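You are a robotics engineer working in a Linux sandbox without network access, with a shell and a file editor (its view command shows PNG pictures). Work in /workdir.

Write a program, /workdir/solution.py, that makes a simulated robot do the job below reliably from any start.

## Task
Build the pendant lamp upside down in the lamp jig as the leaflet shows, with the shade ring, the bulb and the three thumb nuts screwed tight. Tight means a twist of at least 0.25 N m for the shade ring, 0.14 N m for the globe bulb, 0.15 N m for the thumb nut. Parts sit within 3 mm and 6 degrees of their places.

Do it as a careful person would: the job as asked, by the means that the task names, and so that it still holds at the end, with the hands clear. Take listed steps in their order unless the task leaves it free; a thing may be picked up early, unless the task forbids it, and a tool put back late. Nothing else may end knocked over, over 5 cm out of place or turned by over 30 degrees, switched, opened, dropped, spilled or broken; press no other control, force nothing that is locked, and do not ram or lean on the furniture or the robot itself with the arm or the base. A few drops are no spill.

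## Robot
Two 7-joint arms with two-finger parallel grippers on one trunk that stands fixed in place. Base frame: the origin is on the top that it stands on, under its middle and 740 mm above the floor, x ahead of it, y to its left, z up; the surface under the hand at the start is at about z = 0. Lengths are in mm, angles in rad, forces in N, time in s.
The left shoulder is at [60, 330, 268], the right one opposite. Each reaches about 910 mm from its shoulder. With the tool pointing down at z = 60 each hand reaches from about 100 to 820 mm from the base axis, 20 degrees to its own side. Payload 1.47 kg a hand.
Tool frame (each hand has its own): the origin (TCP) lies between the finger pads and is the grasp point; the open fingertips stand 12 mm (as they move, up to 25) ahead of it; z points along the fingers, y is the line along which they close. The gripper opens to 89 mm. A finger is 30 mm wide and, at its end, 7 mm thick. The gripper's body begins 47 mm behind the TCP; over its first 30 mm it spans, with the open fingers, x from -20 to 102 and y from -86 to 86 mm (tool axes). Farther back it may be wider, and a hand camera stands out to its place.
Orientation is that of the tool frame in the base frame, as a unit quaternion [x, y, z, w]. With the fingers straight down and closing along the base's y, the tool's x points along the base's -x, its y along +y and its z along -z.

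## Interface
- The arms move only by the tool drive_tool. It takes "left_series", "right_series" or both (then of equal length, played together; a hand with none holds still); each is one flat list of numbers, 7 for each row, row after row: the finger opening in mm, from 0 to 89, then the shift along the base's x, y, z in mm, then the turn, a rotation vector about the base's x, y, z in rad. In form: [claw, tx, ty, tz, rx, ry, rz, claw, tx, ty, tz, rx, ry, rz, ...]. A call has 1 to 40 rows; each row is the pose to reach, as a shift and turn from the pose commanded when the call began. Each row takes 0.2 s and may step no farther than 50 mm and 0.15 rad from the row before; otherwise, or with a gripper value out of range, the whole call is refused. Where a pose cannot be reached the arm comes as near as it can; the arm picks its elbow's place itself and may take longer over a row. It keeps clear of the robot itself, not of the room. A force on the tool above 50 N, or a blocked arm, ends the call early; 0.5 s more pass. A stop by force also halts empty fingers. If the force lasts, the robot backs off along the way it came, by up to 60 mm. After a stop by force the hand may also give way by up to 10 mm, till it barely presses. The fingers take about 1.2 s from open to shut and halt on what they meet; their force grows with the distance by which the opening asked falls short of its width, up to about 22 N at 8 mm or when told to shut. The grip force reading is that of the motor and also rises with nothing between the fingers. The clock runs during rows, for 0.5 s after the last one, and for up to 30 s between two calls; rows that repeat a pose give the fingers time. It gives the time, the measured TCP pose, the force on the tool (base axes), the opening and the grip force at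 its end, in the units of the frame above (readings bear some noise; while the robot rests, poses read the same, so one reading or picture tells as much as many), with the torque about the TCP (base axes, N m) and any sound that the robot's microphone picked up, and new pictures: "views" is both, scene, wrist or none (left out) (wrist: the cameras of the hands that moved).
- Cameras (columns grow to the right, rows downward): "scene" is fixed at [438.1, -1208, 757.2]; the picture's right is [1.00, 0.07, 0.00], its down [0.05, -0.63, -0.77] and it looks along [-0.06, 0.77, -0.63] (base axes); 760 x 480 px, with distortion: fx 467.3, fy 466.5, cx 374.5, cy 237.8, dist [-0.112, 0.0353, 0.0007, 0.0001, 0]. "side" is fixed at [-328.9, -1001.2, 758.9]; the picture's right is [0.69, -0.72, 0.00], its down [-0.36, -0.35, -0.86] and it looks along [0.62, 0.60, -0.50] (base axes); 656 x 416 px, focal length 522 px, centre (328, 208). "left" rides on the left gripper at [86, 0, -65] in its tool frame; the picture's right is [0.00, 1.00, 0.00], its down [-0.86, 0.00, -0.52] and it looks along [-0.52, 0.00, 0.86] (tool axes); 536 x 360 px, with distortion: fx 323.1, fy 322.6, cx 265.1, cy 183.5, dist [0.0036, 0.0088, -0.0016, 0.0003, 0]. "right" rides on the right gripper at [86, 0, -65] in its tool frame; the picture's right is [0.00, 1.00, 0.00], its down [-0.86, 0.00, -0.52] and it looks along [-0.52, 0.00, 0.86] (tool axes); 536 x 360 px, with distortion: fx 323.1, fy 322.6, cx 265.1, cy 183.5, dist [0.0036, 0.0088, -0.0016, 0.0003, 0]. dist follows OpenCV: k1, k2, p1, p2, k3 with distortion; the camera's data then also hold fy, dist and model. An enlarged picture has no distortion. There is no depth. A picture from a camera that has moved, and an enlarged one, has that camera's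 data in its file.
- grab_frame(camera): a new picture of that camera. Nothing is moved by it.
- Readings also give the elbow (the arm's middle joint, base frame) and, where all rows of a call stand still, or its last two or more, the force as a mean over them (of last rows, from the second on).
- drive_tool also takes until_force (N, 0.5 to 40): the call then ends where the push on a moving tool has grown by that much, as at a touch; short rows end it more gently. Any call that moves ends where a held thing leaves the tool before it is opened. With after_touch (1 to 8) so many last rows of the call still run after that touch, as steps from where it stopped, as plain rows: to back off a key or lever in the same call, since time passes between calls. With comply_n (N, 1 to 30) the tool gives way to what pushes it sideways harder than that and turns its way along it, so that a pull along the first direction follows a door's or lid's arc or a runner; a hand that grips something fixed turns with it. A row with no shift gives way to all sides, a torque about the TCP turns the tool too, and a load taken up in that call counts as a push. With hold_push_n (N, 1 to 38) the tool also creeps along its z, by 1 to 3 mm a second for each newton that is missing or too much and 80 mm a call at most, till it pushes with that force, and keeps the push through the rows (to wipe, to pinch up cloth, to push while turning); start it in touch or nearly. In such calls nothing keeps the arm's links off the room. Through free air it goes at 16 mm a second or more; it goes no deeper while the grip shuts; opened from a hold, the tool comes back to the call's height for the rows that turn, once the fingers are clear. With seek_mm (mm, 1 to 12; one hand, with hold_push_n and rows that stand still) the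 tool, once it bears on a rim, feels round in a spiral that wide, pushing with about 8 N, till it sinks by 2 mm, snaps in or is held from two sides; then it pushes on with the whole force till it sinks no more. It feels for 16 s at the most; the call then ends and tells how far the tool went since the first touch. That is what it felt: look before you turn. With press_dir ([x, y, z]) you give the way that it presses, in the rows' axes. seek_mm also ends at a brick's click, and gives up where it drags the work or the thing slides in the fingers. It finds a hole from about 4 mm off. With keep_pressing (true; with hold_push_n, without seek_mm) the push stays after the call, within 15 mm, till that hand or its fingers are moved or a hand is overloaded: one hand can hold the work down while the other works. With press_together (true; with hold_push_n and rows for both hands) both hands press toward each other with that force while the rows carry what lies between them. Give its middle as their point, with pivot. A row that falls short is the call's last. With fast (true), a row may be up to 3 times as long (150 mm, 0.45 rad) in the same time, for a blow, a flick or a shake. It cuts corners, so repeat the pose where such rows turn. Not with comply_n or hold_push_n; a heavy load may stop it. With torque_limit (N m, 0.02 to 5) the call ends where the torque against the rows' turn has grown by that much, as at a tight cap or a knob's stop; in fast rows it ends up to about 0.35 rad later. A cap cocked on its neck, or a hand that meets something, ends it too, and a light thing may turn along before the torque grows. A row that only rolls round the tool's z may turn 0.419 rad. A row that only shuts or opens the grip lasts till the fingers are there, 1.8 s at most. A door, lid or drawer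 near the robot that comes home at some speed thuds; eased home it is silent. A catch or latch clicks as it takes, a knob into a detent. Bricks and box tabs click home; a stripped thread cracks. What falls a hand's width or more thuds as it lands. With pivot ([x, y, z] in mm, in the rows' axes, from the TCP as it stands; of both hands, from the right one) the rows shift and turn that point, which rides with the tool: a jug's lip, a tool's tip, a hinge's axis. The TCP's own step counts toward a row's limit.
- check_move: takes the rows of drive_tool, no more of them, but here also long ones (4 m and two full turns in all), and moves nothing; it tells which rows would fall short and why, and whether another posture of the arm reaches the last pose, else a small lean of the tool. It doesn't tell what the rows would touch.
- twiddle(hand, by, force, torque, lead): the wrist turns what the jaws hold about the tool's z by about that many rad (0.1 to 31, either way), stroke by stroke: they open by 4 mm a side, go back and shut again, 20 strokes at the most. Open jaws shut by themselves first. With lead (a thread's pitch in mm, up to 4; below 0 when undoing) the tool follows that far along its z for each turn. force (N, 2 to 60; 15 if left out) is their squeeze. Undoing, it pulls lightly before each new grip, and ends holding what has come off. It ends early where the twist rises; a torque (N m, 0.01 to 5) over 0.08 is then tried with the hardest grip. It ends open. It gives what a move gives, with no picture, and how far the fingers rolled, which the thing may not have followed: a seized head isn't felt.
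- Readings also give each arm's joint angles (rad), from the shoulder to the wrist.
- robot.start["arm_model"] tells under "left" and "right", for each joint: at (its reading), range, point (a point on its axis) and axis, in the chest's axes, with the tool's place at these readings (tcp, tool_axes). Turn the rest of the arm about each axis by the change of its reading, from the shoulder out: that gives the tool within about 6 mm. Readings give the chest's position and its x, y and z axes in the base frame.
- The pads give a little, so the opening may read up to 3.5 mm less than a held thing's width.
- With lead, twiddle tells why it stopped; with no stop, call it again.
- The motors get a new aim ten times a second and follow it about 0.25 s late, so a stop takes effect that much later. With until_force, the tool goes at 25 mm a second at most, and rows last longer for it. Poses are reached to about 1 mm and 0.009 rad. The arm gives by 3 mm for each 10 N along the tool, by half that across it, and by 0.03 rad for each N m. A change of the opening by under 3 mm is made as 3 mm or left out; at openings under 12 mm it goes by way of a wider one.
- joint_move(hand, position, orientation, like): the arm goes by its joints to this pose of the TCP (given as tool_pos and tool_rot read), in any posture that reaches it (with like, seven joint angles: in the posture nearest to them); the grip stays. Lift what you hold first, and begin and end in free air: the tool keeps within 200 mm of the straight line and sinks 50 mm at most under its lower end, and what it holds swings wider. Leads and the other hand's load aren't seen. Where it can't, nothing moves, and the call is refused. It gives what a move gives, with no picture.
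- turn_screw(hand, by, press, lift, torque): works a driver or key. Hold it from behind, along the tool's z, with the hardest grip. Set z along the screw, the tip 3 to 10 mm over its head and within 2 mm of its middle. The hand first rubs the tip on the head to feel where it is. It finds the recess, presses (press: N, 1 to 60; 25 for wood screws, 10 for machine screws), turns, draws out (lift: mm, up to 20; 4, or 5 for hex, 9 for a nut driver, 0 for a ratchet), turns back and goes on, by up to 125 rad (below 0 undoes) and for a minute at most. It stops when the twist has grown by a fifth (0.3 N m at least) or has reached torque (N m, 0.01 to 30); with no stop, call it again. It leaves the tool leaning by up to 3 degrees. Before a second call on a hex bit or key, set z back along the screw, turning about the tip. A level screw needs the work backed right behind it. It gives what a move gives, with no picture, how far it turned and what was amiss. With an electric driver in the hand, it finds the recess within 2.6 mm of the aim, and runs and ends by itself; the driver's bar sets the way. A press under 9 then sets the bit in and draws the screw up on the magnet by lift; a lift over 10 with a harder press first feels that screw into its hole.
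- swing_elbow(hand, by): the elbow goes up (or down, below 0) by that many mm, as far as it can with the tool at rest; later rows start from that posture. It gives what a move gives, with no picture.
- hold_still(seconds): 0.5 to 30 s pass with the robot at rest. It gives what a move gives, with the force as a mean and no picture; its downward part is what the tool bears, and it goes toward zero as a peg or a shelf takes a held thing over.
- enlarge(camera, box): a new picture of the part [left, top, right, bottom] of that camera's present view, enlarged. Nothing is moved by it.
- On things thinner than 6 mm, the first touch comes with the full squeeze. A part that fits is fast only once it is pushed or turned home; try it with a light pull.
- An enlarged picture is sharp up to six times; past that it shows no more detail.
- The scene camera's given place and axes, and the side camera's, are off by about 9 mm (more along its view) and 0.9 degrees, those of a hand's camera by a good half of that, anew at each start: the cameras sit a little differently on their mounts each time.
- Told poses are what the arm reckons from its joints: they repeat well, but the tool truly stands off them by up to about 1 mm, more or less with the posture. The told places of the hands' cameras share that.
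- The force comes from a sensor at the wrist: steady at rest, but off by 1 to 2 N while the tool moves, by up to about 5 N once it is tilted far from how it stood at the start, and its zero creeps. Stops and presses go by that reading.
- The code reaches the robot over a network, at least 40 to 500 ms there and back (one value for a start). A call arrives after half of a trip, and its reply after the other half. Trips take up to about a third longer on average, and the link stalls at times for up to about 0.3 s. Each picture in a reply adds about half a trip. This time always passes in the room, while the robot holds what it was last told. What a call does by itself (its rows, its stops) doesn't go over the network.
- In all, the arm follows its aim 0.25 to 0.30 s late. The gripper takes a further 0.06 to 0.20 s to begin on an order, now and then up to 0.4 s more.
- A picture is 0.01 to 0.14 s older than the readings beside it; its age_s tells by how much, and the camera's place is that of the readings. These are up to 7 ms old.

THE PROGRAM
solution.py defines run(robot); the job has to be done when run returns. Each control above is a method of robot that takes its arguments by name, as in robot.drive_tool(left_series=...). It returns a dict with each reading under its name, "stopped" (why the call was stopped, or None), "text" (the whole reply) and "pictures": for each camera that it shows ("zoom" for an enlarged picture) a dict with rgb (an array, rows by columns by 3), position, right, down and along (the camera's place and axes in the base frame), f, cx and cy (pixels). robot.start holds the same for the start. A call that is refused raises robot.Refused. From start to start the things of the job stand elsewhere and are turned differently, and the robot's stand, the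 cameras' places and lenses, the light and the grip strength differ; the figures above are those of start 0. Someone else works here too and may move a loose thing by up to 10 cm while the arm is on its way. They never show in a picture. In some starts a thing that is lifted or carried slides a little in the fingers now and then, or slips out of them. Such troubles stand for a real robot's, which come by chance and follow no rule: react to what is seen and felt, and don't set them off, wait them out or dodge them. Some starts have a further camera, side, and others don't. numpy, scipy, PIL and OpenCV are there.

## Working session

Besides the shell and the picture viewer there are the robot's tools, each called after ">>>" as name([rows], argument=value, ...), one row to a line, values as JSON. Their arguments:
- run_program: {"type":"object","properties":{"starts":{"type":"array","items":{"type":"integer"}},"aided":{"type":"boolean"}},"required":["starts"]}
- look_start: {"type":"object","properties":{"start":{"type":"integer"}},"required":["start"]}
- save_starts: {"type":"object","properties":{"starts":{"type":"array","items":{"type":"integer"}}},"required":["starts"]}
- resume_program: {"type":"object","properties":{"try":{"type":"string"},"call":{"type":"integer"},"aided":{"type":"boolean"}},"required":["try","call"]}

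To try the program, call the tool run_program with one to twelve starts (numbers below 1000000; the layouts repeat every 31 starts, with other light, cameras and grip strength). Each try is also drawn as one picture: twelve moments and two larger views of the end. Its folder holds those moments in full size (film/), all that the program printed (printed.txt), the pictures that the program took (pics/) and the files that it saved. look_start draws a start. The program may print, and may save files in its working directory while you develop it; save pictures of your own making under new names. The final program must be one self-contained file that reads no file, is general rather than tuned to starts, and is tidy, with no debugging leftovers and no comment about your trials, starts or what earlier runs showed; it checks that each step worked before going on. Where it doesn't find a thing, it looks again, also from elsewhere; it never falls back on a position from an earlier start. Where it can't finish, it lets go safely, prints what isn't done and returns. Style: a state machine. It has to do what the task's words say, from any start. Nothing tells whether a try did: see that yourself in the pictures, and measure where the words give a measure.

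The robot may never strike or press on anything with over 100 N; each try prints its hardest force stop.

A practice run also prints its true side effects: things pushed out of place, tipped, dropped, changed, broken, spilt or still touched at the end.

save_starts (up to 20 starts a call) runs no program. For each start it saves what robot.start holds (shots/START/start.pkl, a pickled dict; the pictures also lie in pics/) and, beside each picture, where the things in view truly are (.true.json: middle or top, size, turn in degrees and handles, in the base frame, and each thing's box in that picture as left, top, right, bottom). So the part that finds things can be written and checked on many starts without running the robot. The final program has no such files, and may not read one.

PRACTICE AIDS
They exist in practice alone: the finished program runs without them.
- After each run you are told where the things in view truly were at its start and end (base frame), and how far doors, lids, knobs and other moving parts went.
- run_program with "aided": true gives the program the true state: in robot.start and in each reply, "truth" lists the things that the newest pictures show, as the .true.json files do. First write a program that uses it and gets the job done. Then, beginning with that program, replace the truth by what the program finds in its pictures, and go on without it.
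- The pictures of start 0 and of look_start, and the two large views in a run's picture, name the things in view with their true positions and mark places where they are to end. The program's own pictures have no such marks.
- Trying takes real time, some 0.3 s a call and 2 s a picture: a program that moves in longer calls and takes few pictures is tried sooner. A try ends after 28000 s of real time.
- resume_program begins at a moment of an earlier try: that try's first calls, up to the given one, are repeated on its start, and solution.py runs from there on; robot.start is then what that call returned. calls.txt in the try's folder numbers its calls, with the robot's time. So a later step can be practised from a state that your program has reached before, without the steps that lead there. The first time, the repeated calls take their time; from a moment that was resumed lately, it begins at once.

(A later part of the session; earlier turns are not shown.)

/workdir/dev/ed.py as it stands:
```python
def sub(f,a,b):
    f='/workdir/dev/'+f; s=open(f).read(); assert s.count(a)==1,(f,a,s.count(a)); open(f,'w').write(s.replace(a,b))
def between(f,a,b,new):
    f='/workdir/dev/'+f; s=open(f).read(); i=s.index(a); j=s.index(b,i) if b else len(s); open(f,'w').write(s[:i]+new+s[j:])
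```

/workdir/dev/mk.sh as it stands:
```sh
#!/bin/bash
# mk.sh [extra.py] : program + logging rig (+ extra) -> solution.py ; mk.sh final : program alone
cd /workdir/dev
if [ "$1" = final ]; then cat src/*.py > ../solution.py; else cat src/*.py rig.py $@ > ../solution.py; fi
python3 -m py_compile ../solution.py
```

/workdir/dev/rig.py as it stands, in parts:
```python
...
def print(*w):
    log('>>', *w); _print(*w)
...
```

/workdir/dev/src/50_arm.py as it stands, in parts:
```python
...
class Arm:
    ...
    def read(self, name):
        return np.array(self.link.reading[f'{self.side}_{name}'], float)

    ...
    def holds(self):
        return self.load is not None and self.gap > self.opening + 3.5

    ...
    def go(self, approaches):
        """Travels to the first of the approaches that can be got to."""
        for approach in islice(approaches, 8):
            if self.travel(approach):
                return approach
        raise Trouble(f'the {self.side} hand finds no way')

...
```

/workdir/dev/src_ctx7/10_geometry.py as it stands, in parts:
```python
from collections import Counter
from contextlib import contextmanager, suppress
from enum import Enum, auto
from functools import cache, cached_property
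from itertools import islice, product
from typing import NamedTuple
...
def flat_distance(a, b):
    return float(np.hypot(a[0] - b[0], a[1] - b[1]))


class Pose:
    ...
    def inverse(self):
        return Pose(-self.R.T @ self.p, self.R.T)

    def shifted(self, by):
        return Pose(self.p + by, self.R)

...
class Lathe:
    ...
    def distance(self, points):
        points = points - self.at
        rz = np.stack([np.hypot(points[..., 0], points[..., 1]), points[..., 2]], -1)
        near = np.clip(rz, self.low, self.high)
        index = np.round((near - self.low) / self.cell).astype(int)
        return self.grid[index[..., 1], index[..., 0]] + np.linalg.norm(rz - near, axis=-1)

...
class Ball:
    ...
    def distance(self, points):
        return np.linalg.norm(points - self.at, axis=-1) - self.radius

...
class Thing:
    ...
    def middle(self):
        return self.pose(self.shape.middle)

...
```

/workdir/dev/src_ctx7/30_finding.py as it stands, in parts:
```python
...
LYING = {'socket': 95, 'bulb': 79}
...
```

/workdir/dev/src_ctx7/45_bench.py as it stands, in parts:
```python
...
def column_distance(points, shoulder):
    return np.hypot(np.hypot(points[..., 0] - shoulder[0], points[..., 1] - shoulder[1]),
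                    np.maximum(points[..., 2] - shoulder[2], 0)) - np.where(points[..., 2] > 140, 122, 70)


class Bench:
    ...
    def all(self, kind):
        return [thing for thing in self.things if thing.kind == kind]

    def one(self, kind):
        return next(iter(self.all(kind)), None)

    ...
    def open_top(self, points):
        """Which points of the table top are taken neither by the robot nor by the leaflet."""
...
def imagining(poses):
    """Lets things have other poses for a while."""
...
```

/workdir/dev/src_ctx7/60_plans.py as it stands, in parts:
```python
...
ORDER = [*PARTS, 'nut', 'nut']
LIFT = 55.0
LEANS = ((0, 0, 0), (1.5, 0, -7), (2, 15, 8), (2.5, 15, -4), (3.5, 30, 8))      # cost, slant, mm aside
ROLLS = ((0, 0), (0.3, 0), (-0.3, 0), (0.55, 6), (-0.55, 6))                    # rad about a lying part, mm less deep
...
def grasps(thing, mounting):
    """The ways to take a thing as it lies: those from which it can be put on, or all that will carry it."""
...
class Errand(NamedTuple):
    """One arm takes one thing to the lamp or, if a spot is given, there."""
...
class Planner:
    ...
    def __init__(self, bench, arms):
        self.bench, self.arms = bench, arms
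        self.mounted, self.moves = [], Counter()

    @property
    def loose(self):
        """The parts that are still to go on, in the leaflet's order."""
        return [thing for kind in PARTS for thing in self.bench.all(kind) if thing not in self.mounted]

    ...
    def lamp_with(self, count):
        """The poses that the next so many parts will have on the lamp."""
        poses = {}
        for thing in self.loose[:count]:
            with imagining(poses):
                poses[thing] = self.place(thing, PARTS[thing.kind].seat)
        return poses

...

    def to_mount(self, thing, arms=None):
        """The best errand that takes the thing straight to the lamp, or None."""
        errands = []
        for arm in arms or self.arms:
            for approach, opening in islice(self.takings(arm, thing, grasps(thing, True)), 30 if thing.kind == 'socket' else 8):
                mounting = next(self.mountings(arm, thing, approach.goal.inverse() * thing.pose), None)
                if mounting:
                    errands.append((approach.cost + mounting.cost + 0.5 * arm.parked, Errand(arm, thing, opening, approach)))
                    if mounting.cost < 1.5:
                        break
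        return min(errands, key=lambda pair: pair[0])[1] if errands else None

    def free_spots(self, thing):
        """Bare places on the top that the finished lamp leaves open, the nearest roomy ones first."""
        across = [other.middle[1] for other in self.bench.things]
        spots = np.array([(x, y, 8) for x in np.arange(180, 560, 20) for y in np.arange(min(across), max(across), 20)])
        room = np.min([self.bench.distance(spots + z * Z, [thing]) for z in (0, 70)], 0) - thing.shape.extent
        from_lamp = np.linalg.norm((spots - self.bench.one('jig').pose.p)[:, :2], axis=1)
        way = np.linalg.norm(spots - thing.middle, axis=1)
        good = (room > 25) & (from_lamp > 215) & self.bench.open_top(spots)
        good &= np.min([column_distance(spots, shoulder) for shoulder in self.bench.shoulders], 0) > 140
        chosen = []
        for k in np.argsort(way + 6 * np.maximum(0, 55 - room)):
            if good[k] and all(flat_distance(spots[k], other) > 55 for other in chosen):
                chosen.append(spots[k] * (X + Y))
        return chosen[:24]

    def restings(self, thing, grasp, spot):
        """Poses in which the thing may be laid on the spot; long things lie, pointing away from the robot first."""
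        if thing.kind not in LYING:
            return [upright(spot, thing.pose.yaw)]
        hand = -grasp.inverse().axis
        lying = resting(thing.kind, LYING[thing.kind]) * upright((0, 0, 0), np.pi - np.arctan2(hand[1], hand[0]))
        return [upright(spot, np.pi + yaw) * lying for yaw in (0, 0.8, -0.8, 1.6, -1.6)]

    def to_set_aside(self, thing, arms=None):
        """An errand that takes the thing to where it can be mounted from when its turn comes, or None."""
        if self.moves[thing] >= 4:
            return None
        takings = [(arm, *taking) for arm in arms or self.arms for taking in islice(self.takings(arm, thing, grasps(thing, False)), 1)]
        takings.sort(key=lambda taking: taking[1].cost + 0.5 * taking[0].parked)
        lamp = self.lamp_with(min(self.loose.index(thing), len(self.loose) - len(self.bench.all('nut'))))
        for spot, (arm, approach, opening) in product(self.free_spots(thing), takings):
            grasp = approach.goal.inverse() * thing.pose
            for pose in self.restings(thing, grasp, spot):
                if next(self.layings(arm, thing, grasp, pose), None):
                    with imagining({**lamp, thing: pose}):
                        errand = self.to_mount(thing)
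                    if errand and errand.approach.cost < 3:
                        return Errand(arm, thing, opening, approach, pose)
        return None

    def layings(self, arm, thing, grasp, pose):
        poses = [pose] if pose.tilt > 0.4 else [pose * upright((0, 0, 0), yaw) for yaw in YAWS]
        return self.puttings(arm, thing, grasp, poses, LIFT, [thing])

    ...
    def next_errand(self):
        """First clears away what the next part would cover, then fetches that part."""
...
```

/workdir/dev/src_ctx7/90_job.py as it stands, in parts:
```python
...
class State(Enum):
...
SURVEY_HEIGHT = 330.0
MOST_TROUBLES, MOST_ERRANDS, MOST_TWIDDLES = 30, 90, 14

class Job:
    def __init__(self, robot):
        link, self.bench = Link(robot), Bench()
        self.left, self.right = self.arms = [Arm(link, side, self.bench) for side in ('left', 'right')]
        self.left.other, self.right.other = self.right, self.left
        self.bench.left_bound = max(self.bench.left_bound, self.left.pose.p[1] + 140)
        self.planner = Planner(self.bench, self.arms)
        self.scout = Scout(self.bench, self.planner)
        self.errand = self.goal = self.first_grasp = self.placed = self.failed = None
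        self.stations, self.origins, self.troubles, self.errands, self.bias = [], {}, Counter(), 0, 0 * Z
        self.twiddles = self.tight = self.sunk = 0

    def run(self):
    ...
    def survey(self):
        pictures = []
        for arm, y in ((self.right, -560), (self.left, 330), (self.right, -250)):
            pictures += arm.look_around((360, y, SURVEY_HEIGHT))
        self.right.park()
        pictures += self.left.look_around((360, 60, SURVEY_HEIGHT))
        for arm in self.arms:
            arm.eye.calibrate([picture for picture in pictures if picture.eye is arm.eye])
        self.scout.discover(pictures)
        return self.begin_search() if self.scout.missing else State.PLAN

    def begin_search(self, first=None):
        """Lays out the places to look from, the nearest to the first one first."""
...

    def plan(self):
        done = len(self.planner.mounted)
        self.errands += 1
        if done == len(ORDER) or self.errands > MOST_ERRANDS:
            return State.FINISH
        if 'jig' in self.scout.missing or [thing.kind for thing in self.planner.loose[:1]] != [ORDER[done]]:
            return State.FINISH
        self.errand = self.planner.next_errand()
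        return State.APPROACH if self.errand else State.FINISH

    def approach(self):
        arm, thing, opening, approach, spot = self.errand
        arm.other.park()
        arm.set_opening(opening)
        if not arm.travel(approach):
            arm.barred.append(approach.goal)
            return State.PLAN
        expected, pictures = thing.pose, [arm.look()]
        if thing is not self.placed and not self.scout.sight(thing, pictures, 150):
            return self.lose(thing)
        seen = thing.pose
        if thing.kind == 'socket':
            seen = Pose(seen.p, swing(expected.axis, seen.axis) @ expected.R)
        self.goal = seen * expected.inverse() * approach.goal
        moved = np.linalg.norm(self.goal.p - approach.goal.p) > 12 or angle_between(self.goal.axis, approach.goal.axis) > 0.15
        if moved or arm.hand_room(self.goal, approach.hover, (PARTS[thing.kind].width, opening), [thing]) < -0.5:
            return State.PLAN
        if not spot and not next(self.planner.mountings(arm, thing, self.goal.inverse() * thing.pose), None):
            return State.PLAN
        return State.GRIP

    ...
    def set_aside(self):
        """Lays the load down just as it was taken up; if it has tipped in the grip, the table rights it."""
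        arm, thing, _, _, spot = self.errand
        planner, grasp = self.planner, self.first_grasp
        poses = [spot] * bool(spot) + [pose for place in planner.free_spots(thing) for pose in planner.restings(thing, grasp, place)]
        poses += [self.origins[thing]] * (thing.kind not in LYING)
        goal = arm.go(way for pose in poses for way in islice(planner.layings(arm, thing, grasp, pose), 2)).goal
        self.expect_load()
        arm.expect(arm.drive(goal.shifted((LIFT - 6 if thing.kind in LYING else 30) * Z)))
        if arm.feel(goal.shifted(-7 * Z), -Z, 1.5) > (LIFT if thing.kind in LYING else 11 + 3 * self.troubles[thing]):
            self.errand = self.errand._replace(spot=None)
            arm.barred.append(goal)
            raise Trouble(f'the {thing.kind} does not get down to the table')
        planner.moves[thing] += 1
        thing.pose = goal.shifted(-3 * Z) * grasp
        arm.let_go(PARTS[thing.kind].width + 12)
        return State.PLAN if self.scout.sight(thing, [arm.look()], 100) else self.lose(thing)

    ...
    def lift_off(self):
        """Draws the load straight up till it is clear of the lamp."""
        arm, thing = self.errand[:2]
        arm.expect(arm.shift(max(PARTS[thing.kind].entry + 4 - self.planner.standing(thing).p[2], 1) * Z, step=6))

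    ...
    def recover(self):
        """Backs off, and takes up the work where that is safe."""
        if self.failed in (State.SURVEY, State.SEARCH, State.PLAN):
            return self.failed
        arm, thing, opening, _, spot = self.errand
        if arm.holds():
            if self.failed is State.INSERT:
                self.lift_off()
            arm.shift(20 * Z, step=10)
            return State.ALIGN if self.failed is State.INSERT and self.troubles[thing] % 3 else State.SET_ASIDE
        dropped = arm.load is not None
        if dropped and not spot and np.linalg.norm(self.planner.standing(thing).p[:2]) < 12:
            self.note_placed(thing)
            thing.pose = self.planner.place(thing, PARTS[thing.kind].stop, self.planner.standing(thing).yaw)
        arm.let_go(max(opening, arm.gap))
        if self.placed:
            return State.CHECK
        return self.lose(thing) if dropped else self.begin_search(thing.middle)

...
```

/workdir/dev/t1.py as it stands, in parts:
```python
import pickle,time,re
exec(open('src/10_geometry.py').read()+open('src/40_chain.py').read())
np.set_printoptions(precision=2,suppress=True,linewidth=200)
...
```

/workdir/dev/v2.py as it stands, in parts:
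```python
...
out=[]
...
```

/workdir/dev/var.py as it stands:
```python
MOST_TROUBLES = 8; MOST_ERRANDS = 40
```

```bash
cd /workdir; dev/mk.sh var.py; cat dev/c7.py; cat dev/dl.py; cat dev/e13.py; cat dev/ed.py
```

```text
exec(open('/workdir/dev/calib.py').read())
S=pickle.load(open('/workdir/dev/drops.pkl','rb')); Rs={}; obs=[]
def make(rb=6.5,hb=5.3,R=11.2,rh=3.3,e=0.4):
    return Shape(Lathe([(3,0),(rb,0),(rb,hb),(R,hb),(R,15.2),(10.45,16),(3.8,16),(3,15.2)],[(rh,0),(rb,e),(rb,hb),(R,hb),(11.25,15.2),(10.45,16),(3.8,16),(3,15.2)],[[(R,hb),(R,15.2)],[(rb,e),(rb,hb)]]))
SHAPES['nut']=make(); ims=[]
for run,n,x in S:
    if x['tilt']<20 or NAMES[x['name']]!='nut': continue
    R=Rs.setdefault(run,Rec(run)); tp=R.r['pics'][n][2]
    if tp[2]>120 or flat_distance(tp,x['centre'])>30 or (run[9:],n) in (('3',79),('12',38)): continue
    p=R.pic(n); best=None
    for yaw in around(12 if x['tilt']<170 else 1):
        t=Thing('nut',upright(np.array(x['centre'])*(1,1,0),yaw)*resting('nut',x['tilt'])); pose,q,c=fit(t,[p],Freedom(upright(t.middle),(2,2,1),(0.02,0.02,0.2)))
        if best is None or q>best[0]: best=(q,pose,c)
    t=Thing('nut',best[1]); print(run,n,x['tilt'],round(best[0],2),best[2],(t.pose(8*Z)-x['centre']).round(1),round(np.degrees(np.arctan2(t.pose.axis[1],t.pose.axis[0]))),x['yaw']); obs.append((p,best[1],[],np.array(x['centre']))); ims.append(show(p,[t],k=4,pad=4))
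P,_=calib('nut',make,dict(rb=6.5,hb=5.3,R=11.2,rh=3.3,e=0.4),obs)
sheet(ims[:24],6)
import pickle,time,json,glob,sys,os
from PIL import Image
for _f in sorted(glob.glob('/workdir/dev/src/*.py')): exec(compile(open(_f).read(),_f,'exec'))
np.set_printoptions(precision=2,suppress=True,linewidth=200)
def mount_of(c): return Pose(NOMINAL_MOUNT.p+c[:3],turn(c[3:6])@NOMINAL_MOUNT.R)
CAL=pickle.load(open('/workdir/dev/cal007.pkl','rb'))
def loadpic(png,mount=None):
    d=json.load(open(png[:-4]+'.json')); d['rgb']=np.array(Image.open(png).convert('RGB'))
    if mount is None: return Picture(d)
    told=Picture(d).camera
    return Picture(d,(told*NOMINAL_MOUNT.inverse()).p,mount,88.8)
def ortho(pic,c,half,cell):
    g=np.arange(-half,half+1e-6,cell); P=np.stack(np.broadcast_arrays(c[0]-g[:,None],c[1]-g[None,:],c[2]),-1)
    return sample(pic.rgb,pic.project(P))
def sheet(ims,cols,out='/workdir/pics/m.png'):
    h=max(i.shape[0] for i in ims);w=max(i.shape[1] for i in ims)
    W=np.zeros((h*((len(ims)+cols-1)//cols),w*min(cols,len(ims)),3),np.uint8)
    for k,i in enumerate(ims):
        if i.ndim==2: i=np.dstack([i]*3)
        W[k//cols*h:k//cols*h+i.shape[0],k%cols*w:k%cols*w+i.shape[1]]=np.clip(i,0,255)
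    Image.fromarray(W).save(out)
def truth(s):
    th={}
    for f in glob.glob(f'/workdir/shots/{s}/pics/*.true.json'):
        for t in json.load(open(f))['things']: th[t['name'],tuple(t['centre'])]=t
    return list(th.values())
def saved(run):
    S=pickle.load(open(glob.glob(f'/workdir/runs/{run}*/saved.pkl')[0],'rb')); out={}
    for n in S:
        p=Picture.__new__(Picture); p.__dict__.update(S[n]); p.camera=Pose(*S[n]['camera']); p.tool=S[n]['tool'] and Pose(*S[n]['tool']); out[n]=p; p.fingers=[Thing('fingers',p.tool,Shape(*finger_solids(p.opening)))] if p.tool else []; p.__dict__.pop('tones',None)
    return out
def overlay(pic,pts,k=2,box=None,col=(0,255,0),im=None):
    if im is None: im=cv2.resize(pic.rgb,None,fx=k,fy=k,interpolation=cv2.INTER_CUBIC)
    for u,v in (pic.project(pts)+0.5)*k-0.5:
        if 0<=u<im.shape[1] and 0<=v<im.shape[0]: cv2.circle(im,(int(round(u)),int(round(v))),1 if k>2 else 0,col,-1)
    return im
def show(pic,things,others=(),k=3,gain=1.3,crop=True,pad=12):
    im=cv2.resize(np.clip(pic.rgb*float(gain),0,255).astype(np.uint8),None,fx=k,fy=k,interpolation=cv2.INTER_CUBIC); al=[]
    for t in things:
        e,_=t.shape.edges(t.pose.inverse()(pic.camera.p)); e=t.pose(e); e=e[pic.sees(e,[*things,*others])]; al.append(e); overlay(pic,e,k,im=im)
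    al=np.vstack(al)
    if crop and len(al):
        uv=pic.project(al); a=np.maximum(uv.min(0)-pad,0).astype(int); b=(uv.max(0)+pad).astype(int); im=im[a[1]*k:b[1]*k,a[0]*k:b[0]*k]
    return im[::-1,::-1]
SURV=[0,1,2,3,4,7,9,10,12,13,15,16]
def survey(s):
    raw=pickle.load(open(glob.glob(f'/workdir/runs/*_start{s}/survey.pkl')[0],'rb')); out=[]
    for h in('right','left'):
        e=Eye(); P=[Picture(d,p,g,e) for a,d,p,g in raw if a==h]; e.calibrate(P); out+=P
    return out
def DEBUG(*a): pass
_r=open('/workdir/dev/rig_old.py').read(); exec(_r[_r.index('NAMES ='):_r.index('def setup')])
def true_things(s): return [true_thing(t) for t in truth(s) if t['name'] in NAMES]
class Rec:
    """Pictures of a logged run."""
    def __init__(s,run):
        s.dir=glob.glob(f'/workdir/runs/{run}')[0]; s.r=pickle.load(open(s.dir+'/rec.pkl','rb')); s.eyes={}
        for h,(m,t) in s.r['eyes'].items(): e=s.eyes[h]=Eye(); e.mount=Pose(*m); e.table=t
        s.files=dict(zip(s.r['pics'],[f for f in sorted(glob.glob(s.dir+'/pics/*.png'),key=lambda f:int(os.path.basename(f).split('_')[0])) if '/000_' not in f]))
    def pic(s,n):
        side,d,p,gap,tr=s.r['pics'][n]; f=s.files[n]
        P=Picture(dict(d,rgb=np.array(Image.open(f).convert('RGB'))),p,gap,s.eyes[side]); P.n=n; P.truth=tr; return P
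    def fit(s,k):
        f=s.r['fits'][k]; return f,Thing(f['kind'],Pose(*f['end'])),[s.pic(n) for n in f['pics']],[Thing(a,Pose(*b)) for a,b in f['others']]
def tru(pic,kind): return [x for x in pic.truth if NAMES.get(x['name'])==kind]
# drop experiment (aided): pictures of tipped nuts and sleeves
def true_thing(t):
    k = NAMES[t['name']]; c = np.array(t['centre']); yaw = np.radians(t['yaw'])
    if k == 'leaflet':
        return Thing(k, upright(c * (1, 1, 0) - 96.5 * heading(yaw + np.pi / 2), yaw + np.pi / 2))
    if k in ('shade', 'guard'):
        yaw += np.pi / 2; c = c - heading(yaw) * (10 if k == 'guard' else 0); c[2] = t['size'][2] / 2 if c[2] < 50 else c[2]
    if t['tilt'] > 20:
        Rm = turn(Z * (yaw + np.pi)) @ turn(Y * np.radians(t['tilt']))
        return Thing(k, Pose(c - Rm[:, 2] * t['size'][2] / 2, Rm))
    return Thing(k, upright(c - Z * t['size'][2] / 2, yaw))
def run(robot):
    j=Job(robot); seed=int(abs(robot.start['left_tool_pos'][0])*10); rnd=np.random.default_rng(seed)
    for t in robot.start['truth']:
        if t['name'] in NAMES: j.bench.add(true_thing(t))
    j.bench.add(Thing('jig',upright((405,-130,0),np.pi/2)))
    if not j.bench.one('leaflet'): j.bench.add(Thing('leaflet',upright((560,-150,0))))
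    try:
        for arm,y in ((j.right,-450),(j.left,200)): arm.eye.calibrate(arm.look_around((360,y,330))); arm.park()
        j.plan_done=None
        REC['eyes'] = {a.side: (flat(a.eye.mount), a.eye.table) for a in j.arms}
        for t in [*j.bench.all('nut'), *j.bench.all('sleeve')]:
            tk=[(a,*x) for a in j.arms for x in islice(j.planner.takings(a,t,grasps(t,False)),1)]
            if not tk: continue
            a,ap,op=min(tk,key=lambda x:x[1].cost); j.errand=Errand(a,t,op,ap,Pose())
            try:
                if j.approach() is not State.GRIP: continue
                j.grip()
                spots=[s for s in j.planner.free_spots(t) if flat_distance(s,a.chain.shoulder)>290 and flat_distance(s,a.other.chain.shoulder)>400]
                s=max(spots[:8],key=lambda s:j.bench.distance(np.array([s+8*Z]),[t])[0])
                h=rnd.uniform(60,170); a.go_above(s+h*Z); sl=rnd.choice([0,0.5,0.9]); a.shift((0,0,0),a.pose.R[:,1]*sl*-1)
                d=heading(rnd.uniform(0,7))*rnd.choice([0,8,15]); w=PARTS[t.kind].width
                j.left.link.call('drive_tool',**{a.side+'_series':[float(v) for k in range(1,5) for v in (w+6,*(d*k),0,0,0)]}); a.load=None; a.opening=w+6; a.steady=a.pose
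                t.pose=upright(s); a.set_opening(w+18); a.go_above(s+300*Z); p=a.look()
                c=[x for x in G['truth'] if NAMES.get(x['name'])==t.kind]; x=min(c,key=lambda x:np.linalg.norm(np.array(x['centre'])-s))
                print(t.kind,'h',round(h),'slant',sl,'v',round(np.linalg.norm(d)*5),'went',round(flat_distance(x['centre'],s)),'z',x['centre'][2],'tilt',x['tilt'],'pic',p.n)
                t.pose=true_thing(x).pose
                for yaw in rnd.uniform(0,7)+np.array([0,2]):
                    with suppress(Trouble):
                        a.go(a.approaches([(abs(k),tool_down(np.array(x['centre'])*(1,1,0)+100*Z,yaw+0.4*k)) for k in range(-4,5)],openings=(w+18,))); a.look()
            except Trouble as e: print(t.kind,str(e)[:60]); a.let_go(op)
    finally: pickle.dump(REC, open('rec.pkl', 'wb'))
def sub(f,a,b):
    f='/workdir/dev/'+f; s=open(f).read(); assert s.count(a)==1,(f,a,s.count(a)); open(f,'w').write(s.replace(a,b))
def between(f,a,b,new):
    f='/workdir/dev/'+f; s=open(f).read(); i=s.index(a); j=s.index(b,i) if b else len(s); open(f,'w').write(s[:i]+new+s[j:])
```

```bash
cd /workdir && cp -r dev/src dev/src_ctx8 && cat > /tmp/p1.py <<'EOF'
exec(open('/workdir/dev/ed.py').read())
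sub('src/10_geometry.py','from collections import Counter\n','from collections import Counter, defaultdict\n')
sub('src/10_geometry.py','from itertools import islice, product','from itertools import chain, islice, product')
sub('src/60_plans.py',"self.mounted, self.moves = [], Counter()\n","""self.mounted, self.spent_spots = [], defaultdict(list)

    def start_afresh(self):
        \"\"\"Allows again the spots and grasps that have been ruled out.\"\"\"
        self.spent_spots.clear()
        for arm in self.arms:
            arm.barred.clear()
""")
between('src/60_plans.py',"    def free_spots(self","    def restings(self",'''    def free_spots(self, thing):
        """Bare places that the finished lamp leaves open and the thing has not been laid on, near and roomy ones first."""
        across = [other.middle[1] for other in self.bench.things]
        spots = np.array([(x, y, 8) for x in np.arange(180, 560, 20) for y in np.arange(min(across), max(across), 20)])
        room = np.min([self.bench.distance(spots + z * Z, [thing]) for z in (0, 70)], 0) - thing.shape.extent
        from_lamp = np.linalg.norm((spots - self.bench.one('jig').pose.p)[:, :2], axis=1)
        from_robot = np.min([column_distance(spots, shoulder) for shoulder in self.bench.shoulders], 0)
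        way = np.linalg.norm(spots - thing.middle, axis=1)
        good = (room > 25) & (from_lamp > 215) & (from_robot > 140) & self.bench.open_top(spots)
        chosen = []
        for k in np.argsort(way + 6 * np.maximum(0, 55 - room) + 3 * np.maximum(0, 230 - from_robot)):
            if good[k] and all(flat_distance(spots[k], other) > 55 for other in chosen + self.spent_spots[thing]):
                chosen.append(spots[k] * (X + Y))
        return chosen[:24]

''')
between('src/60_plans.py',"    def to_set_aside(self","    def layings(self",'''    def set_asides(self, thing):
        """Yields (cost, errand) that take the thing to where it can be mounted from when its turn comes."""
        takings = [(arm, *taking) for arm in self.arms for taking in islice(self.takings(arm, thing, grasps(thing, False)), 1)]
        takings.sort(key=lambda taking: taking[1].cost + 0.5 * taking[0].parked)
        lamp = self.lamp_with(min(self.loose.index(thing), len(self.loose) - len(self.bench.all('nut'))))
        for spot, (arm, approach, opening) in product(self.free_spots(thing), takings):
            grasp = approach.goal.inverse() * thing.pose
            for pose in self.restings(thing, grasp, spot):
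                laying = next(self.layings(arm, thing, grasp, pose), None)
                with imagining({**lamp, thing: pose}):
                    errand = laying and self.to_mount(thing)
                if errand:
                    cost = max(laying.cost, errand.approach.cost, approach.cost - takings[0][1].cost)
                    yield cost, Errand(arm, thing, opening, approach, pose)

    def to_set_aside(self, thing):
        """The first easy errand that sets the thing aside, else the least awkward of some, or None."""
        best, least = None, 6.0
        for cost, errand in islice(self.set_asides(thing), 30 * (len(self.spent_spots[thing]) < MOST_MOVES)):
            if cost < least:
                best, least = errand, cost
            if least < 1.6:
                break
        return best

''')
sub('src/60_plans.py',"LIFT = 55.0\n","LIFT, MOST_MOVES = 55.0, 5\n")
sub('src/60_plans.py',"    def to_mount(self, thing, arms=None):","    def to_mount(self, thing):")
sub('src/60_plans.py',"for arm in arms or self.arms:\n","for arm in self.arms:\n")
between('src/90_job.py',"    def plan(self):","    def approach(self):",'''    def plan(self):
        done = len(self.planner.mounted)
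        self.errands += 1
        if done == len(ORDER) or self.errands > MOST_ERRANDS:
            return State.FINISH
        due = next((thing for thing in self.planner.loose if thing.kind == ORDER[done]), None)
        self.errand = due and self.bench.one('jig') and self.planner.next_errand()
        if self.errand:
            return State.APPROACH
        print(f'No way is known to bring the {ORDER[done]} to the jig.')
        self.dead_ends += 1
        self.planner.start_afresh()
        return self.begin_search(due and due.middle) if self.dead_ends <= MOST_DEAD_ENDS else State.FINISH

''')
sub('src/90_job.py',"MOST_TROUBLES, MOST_ERRANDS, MOST_TWIDDLES = 30, 90, 14","MOST_TROUBLES, MOST_ERRANDS, MOST_DEAD_ENDS, MOST_TWIDDLES = 16, 70, 2, 14")
sub('src/90_job.py',"""        self.stations, self.origins, self.troubles, self.errands, self.bias = [], {}, Counter(), 0, 0 * Z
        self.twiddles = self.tight = self.sunk = 0
""","""        self.stations, self.origins, self.troubles, self.bias = [], {}, Counter(), 0 * Z
        self.errands = self.dead_ends = self.twiddles = self.tight = self.sunk = 0
""")
sub('src/90_job.py',"""        poses += [self.origins[thing]] * (thing.kind not in LYING)
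        goal = arm.go(way for pose in poses for way in islice(planner.layings(arm, thing, grasp, pose), 2)).goal
""","""        ways = (way for pose in poses for way in islice(planner.layings(arm, thing, grasp, pose), 2))
        goal = arm.go(chain(islice(ways, 6), planner.layings(arm, thing, grasp, self.origins[thing]))).goal
""")
sub('src/90_job.py',"""        planner.moves[thing] += 1
        thing.pose = goal.shifted(-3 * Z) * grasp
""","""        thing.pose = goal.shifted(-3 * Z) * grasp
        planner.spent_spots[thing].append(thing.middle)
""")
sub('src/90_job.py',"""        arm, thing, opening, _, spot = self.errand
        if arm.holds():
            if self.failed is State.INSERT:
                self.lift_off()
""","""        arm, thing, opening, approach, spot = self.errand
        if arm.holds():
            if self.failed is State.INSERT:
                self.lift_off()
            if self.failed is State.ALIGN:
                arm.barred.append(approach.goal)
""")
EOF
python3 /tmp/p1.py && dev/mk.sh var.py && cat dev/t7.py && grep -n "moves\|arms=" dev/rig.py dev/dry.py dev/fake.py dev/smoke.py dev/rj.py; grep -n "chain" dev/src/*.py | grep -v "self.chain\|\.chain\." 
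```

```text
exec(open('/workdir/dev/dl.py').read()); exec(open('/workdir/dev/fake.py').read())
LY={9:(56,(555,-184),10),13:(46,(566,-278),-1),10:(95,(527,-205),-24),15:(95,(556,-132),83),19:(95,(365,-210),150),25:(95,(421,-235),-102),30:(95,(381,-358),193)}
def world(s):
    T=true_things(s); L=s%31; J={4:(405,270),26:(405,320),16:(305,-130)}.get(L,(405,-130))
    for t in T:
        if t.kind=='socket' and L in LY: d,c,y=LY[L]; t.pose=upright((*c,0),np.radians(y))*resting('socket',d)*upright((0,0,0),np.pi/2)
        if t.kind=='bulb' and L in(9,13): t.pose=t.pose.turned(turn(Z*np.radians(72)),t.middle)
        if t.kind in('shade','guard'): t.pose.p[2]=0
    return T+[Thing('jig',upright((*J,0),np.pi/2))]
if __name__=='__main__' and sys.argv[0].endswith('t7.py'):
  for s in [int(a) for a in sys.argv[1:]]:
    link=Link(Fake(s)); bench=Bench(); L,R=Arm(link,'left',bench),Arm(link,'right',bench); L.other,R.other=R,L
    for t in world(s): bench.add(t)
    pl=Planner(bench,[L,R]); out=[]; t0=time.time(); worst=0
    while pl.loose:
        t1=time.time(); e=pl.next_errand(); worst=max(worst,time.time()-t1)
        if e is None: out.append('STUCK '+pl.loose[0].kind); break
        t=e.thing; tag=f'{e.arm.side[0].upper()}:{t.kind[:4]}'+(f'/{np.degrees(angle_between(e.approach.goal.axis,-Z)):.0f}' if e.approach.goal.axis[2]>-.99 else '')+(f'({e.approach.cost:.0f})' if e.approach.cost>2 else '')
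        if e.spot: out.append(tag+f'>{e.spot.p[0]:.0f},{e.spot.p[1]:.0f}'); t.pose=e.spot; pl.moves[t]+=1
        else:
            g=e.approach.goal.inverse()*t.pose; m=next(pl.mountings(e.arm,t,g)); out.append(tag+(f'[{m.cost:.0f}]' if m.cost>2 else '')); t.pose=(m.goal*g).shifted(Z*(PARTS[t.kind].seat-PARTS[t.kind].stop-3)); pl.mounted.append(t)
        e.arm.parked=False; e.arm.other.parked=True
    print(s,f'{time.time()-t0:.0f}s/{worst:.0f}',' '.join(out),flush=True)
dev/src/10_geometry.py:5:from itertools import chain, islice, product
dev/src/10_geometry.py:112:    """A solid of revolution about z. Rims are (r, z) circles that show; walls are chains whose outlines show."""
dev/src/10_geometry.py:116:        self.walls = [pair for chain in walls for pair in zip(chain, chain[1:])]
dev/src/90_job.py:169:        goal = arm.go(chain(islice(ways, 6), planner.layings(arm, thing, grasp, self.origins[thing]))).goal
```

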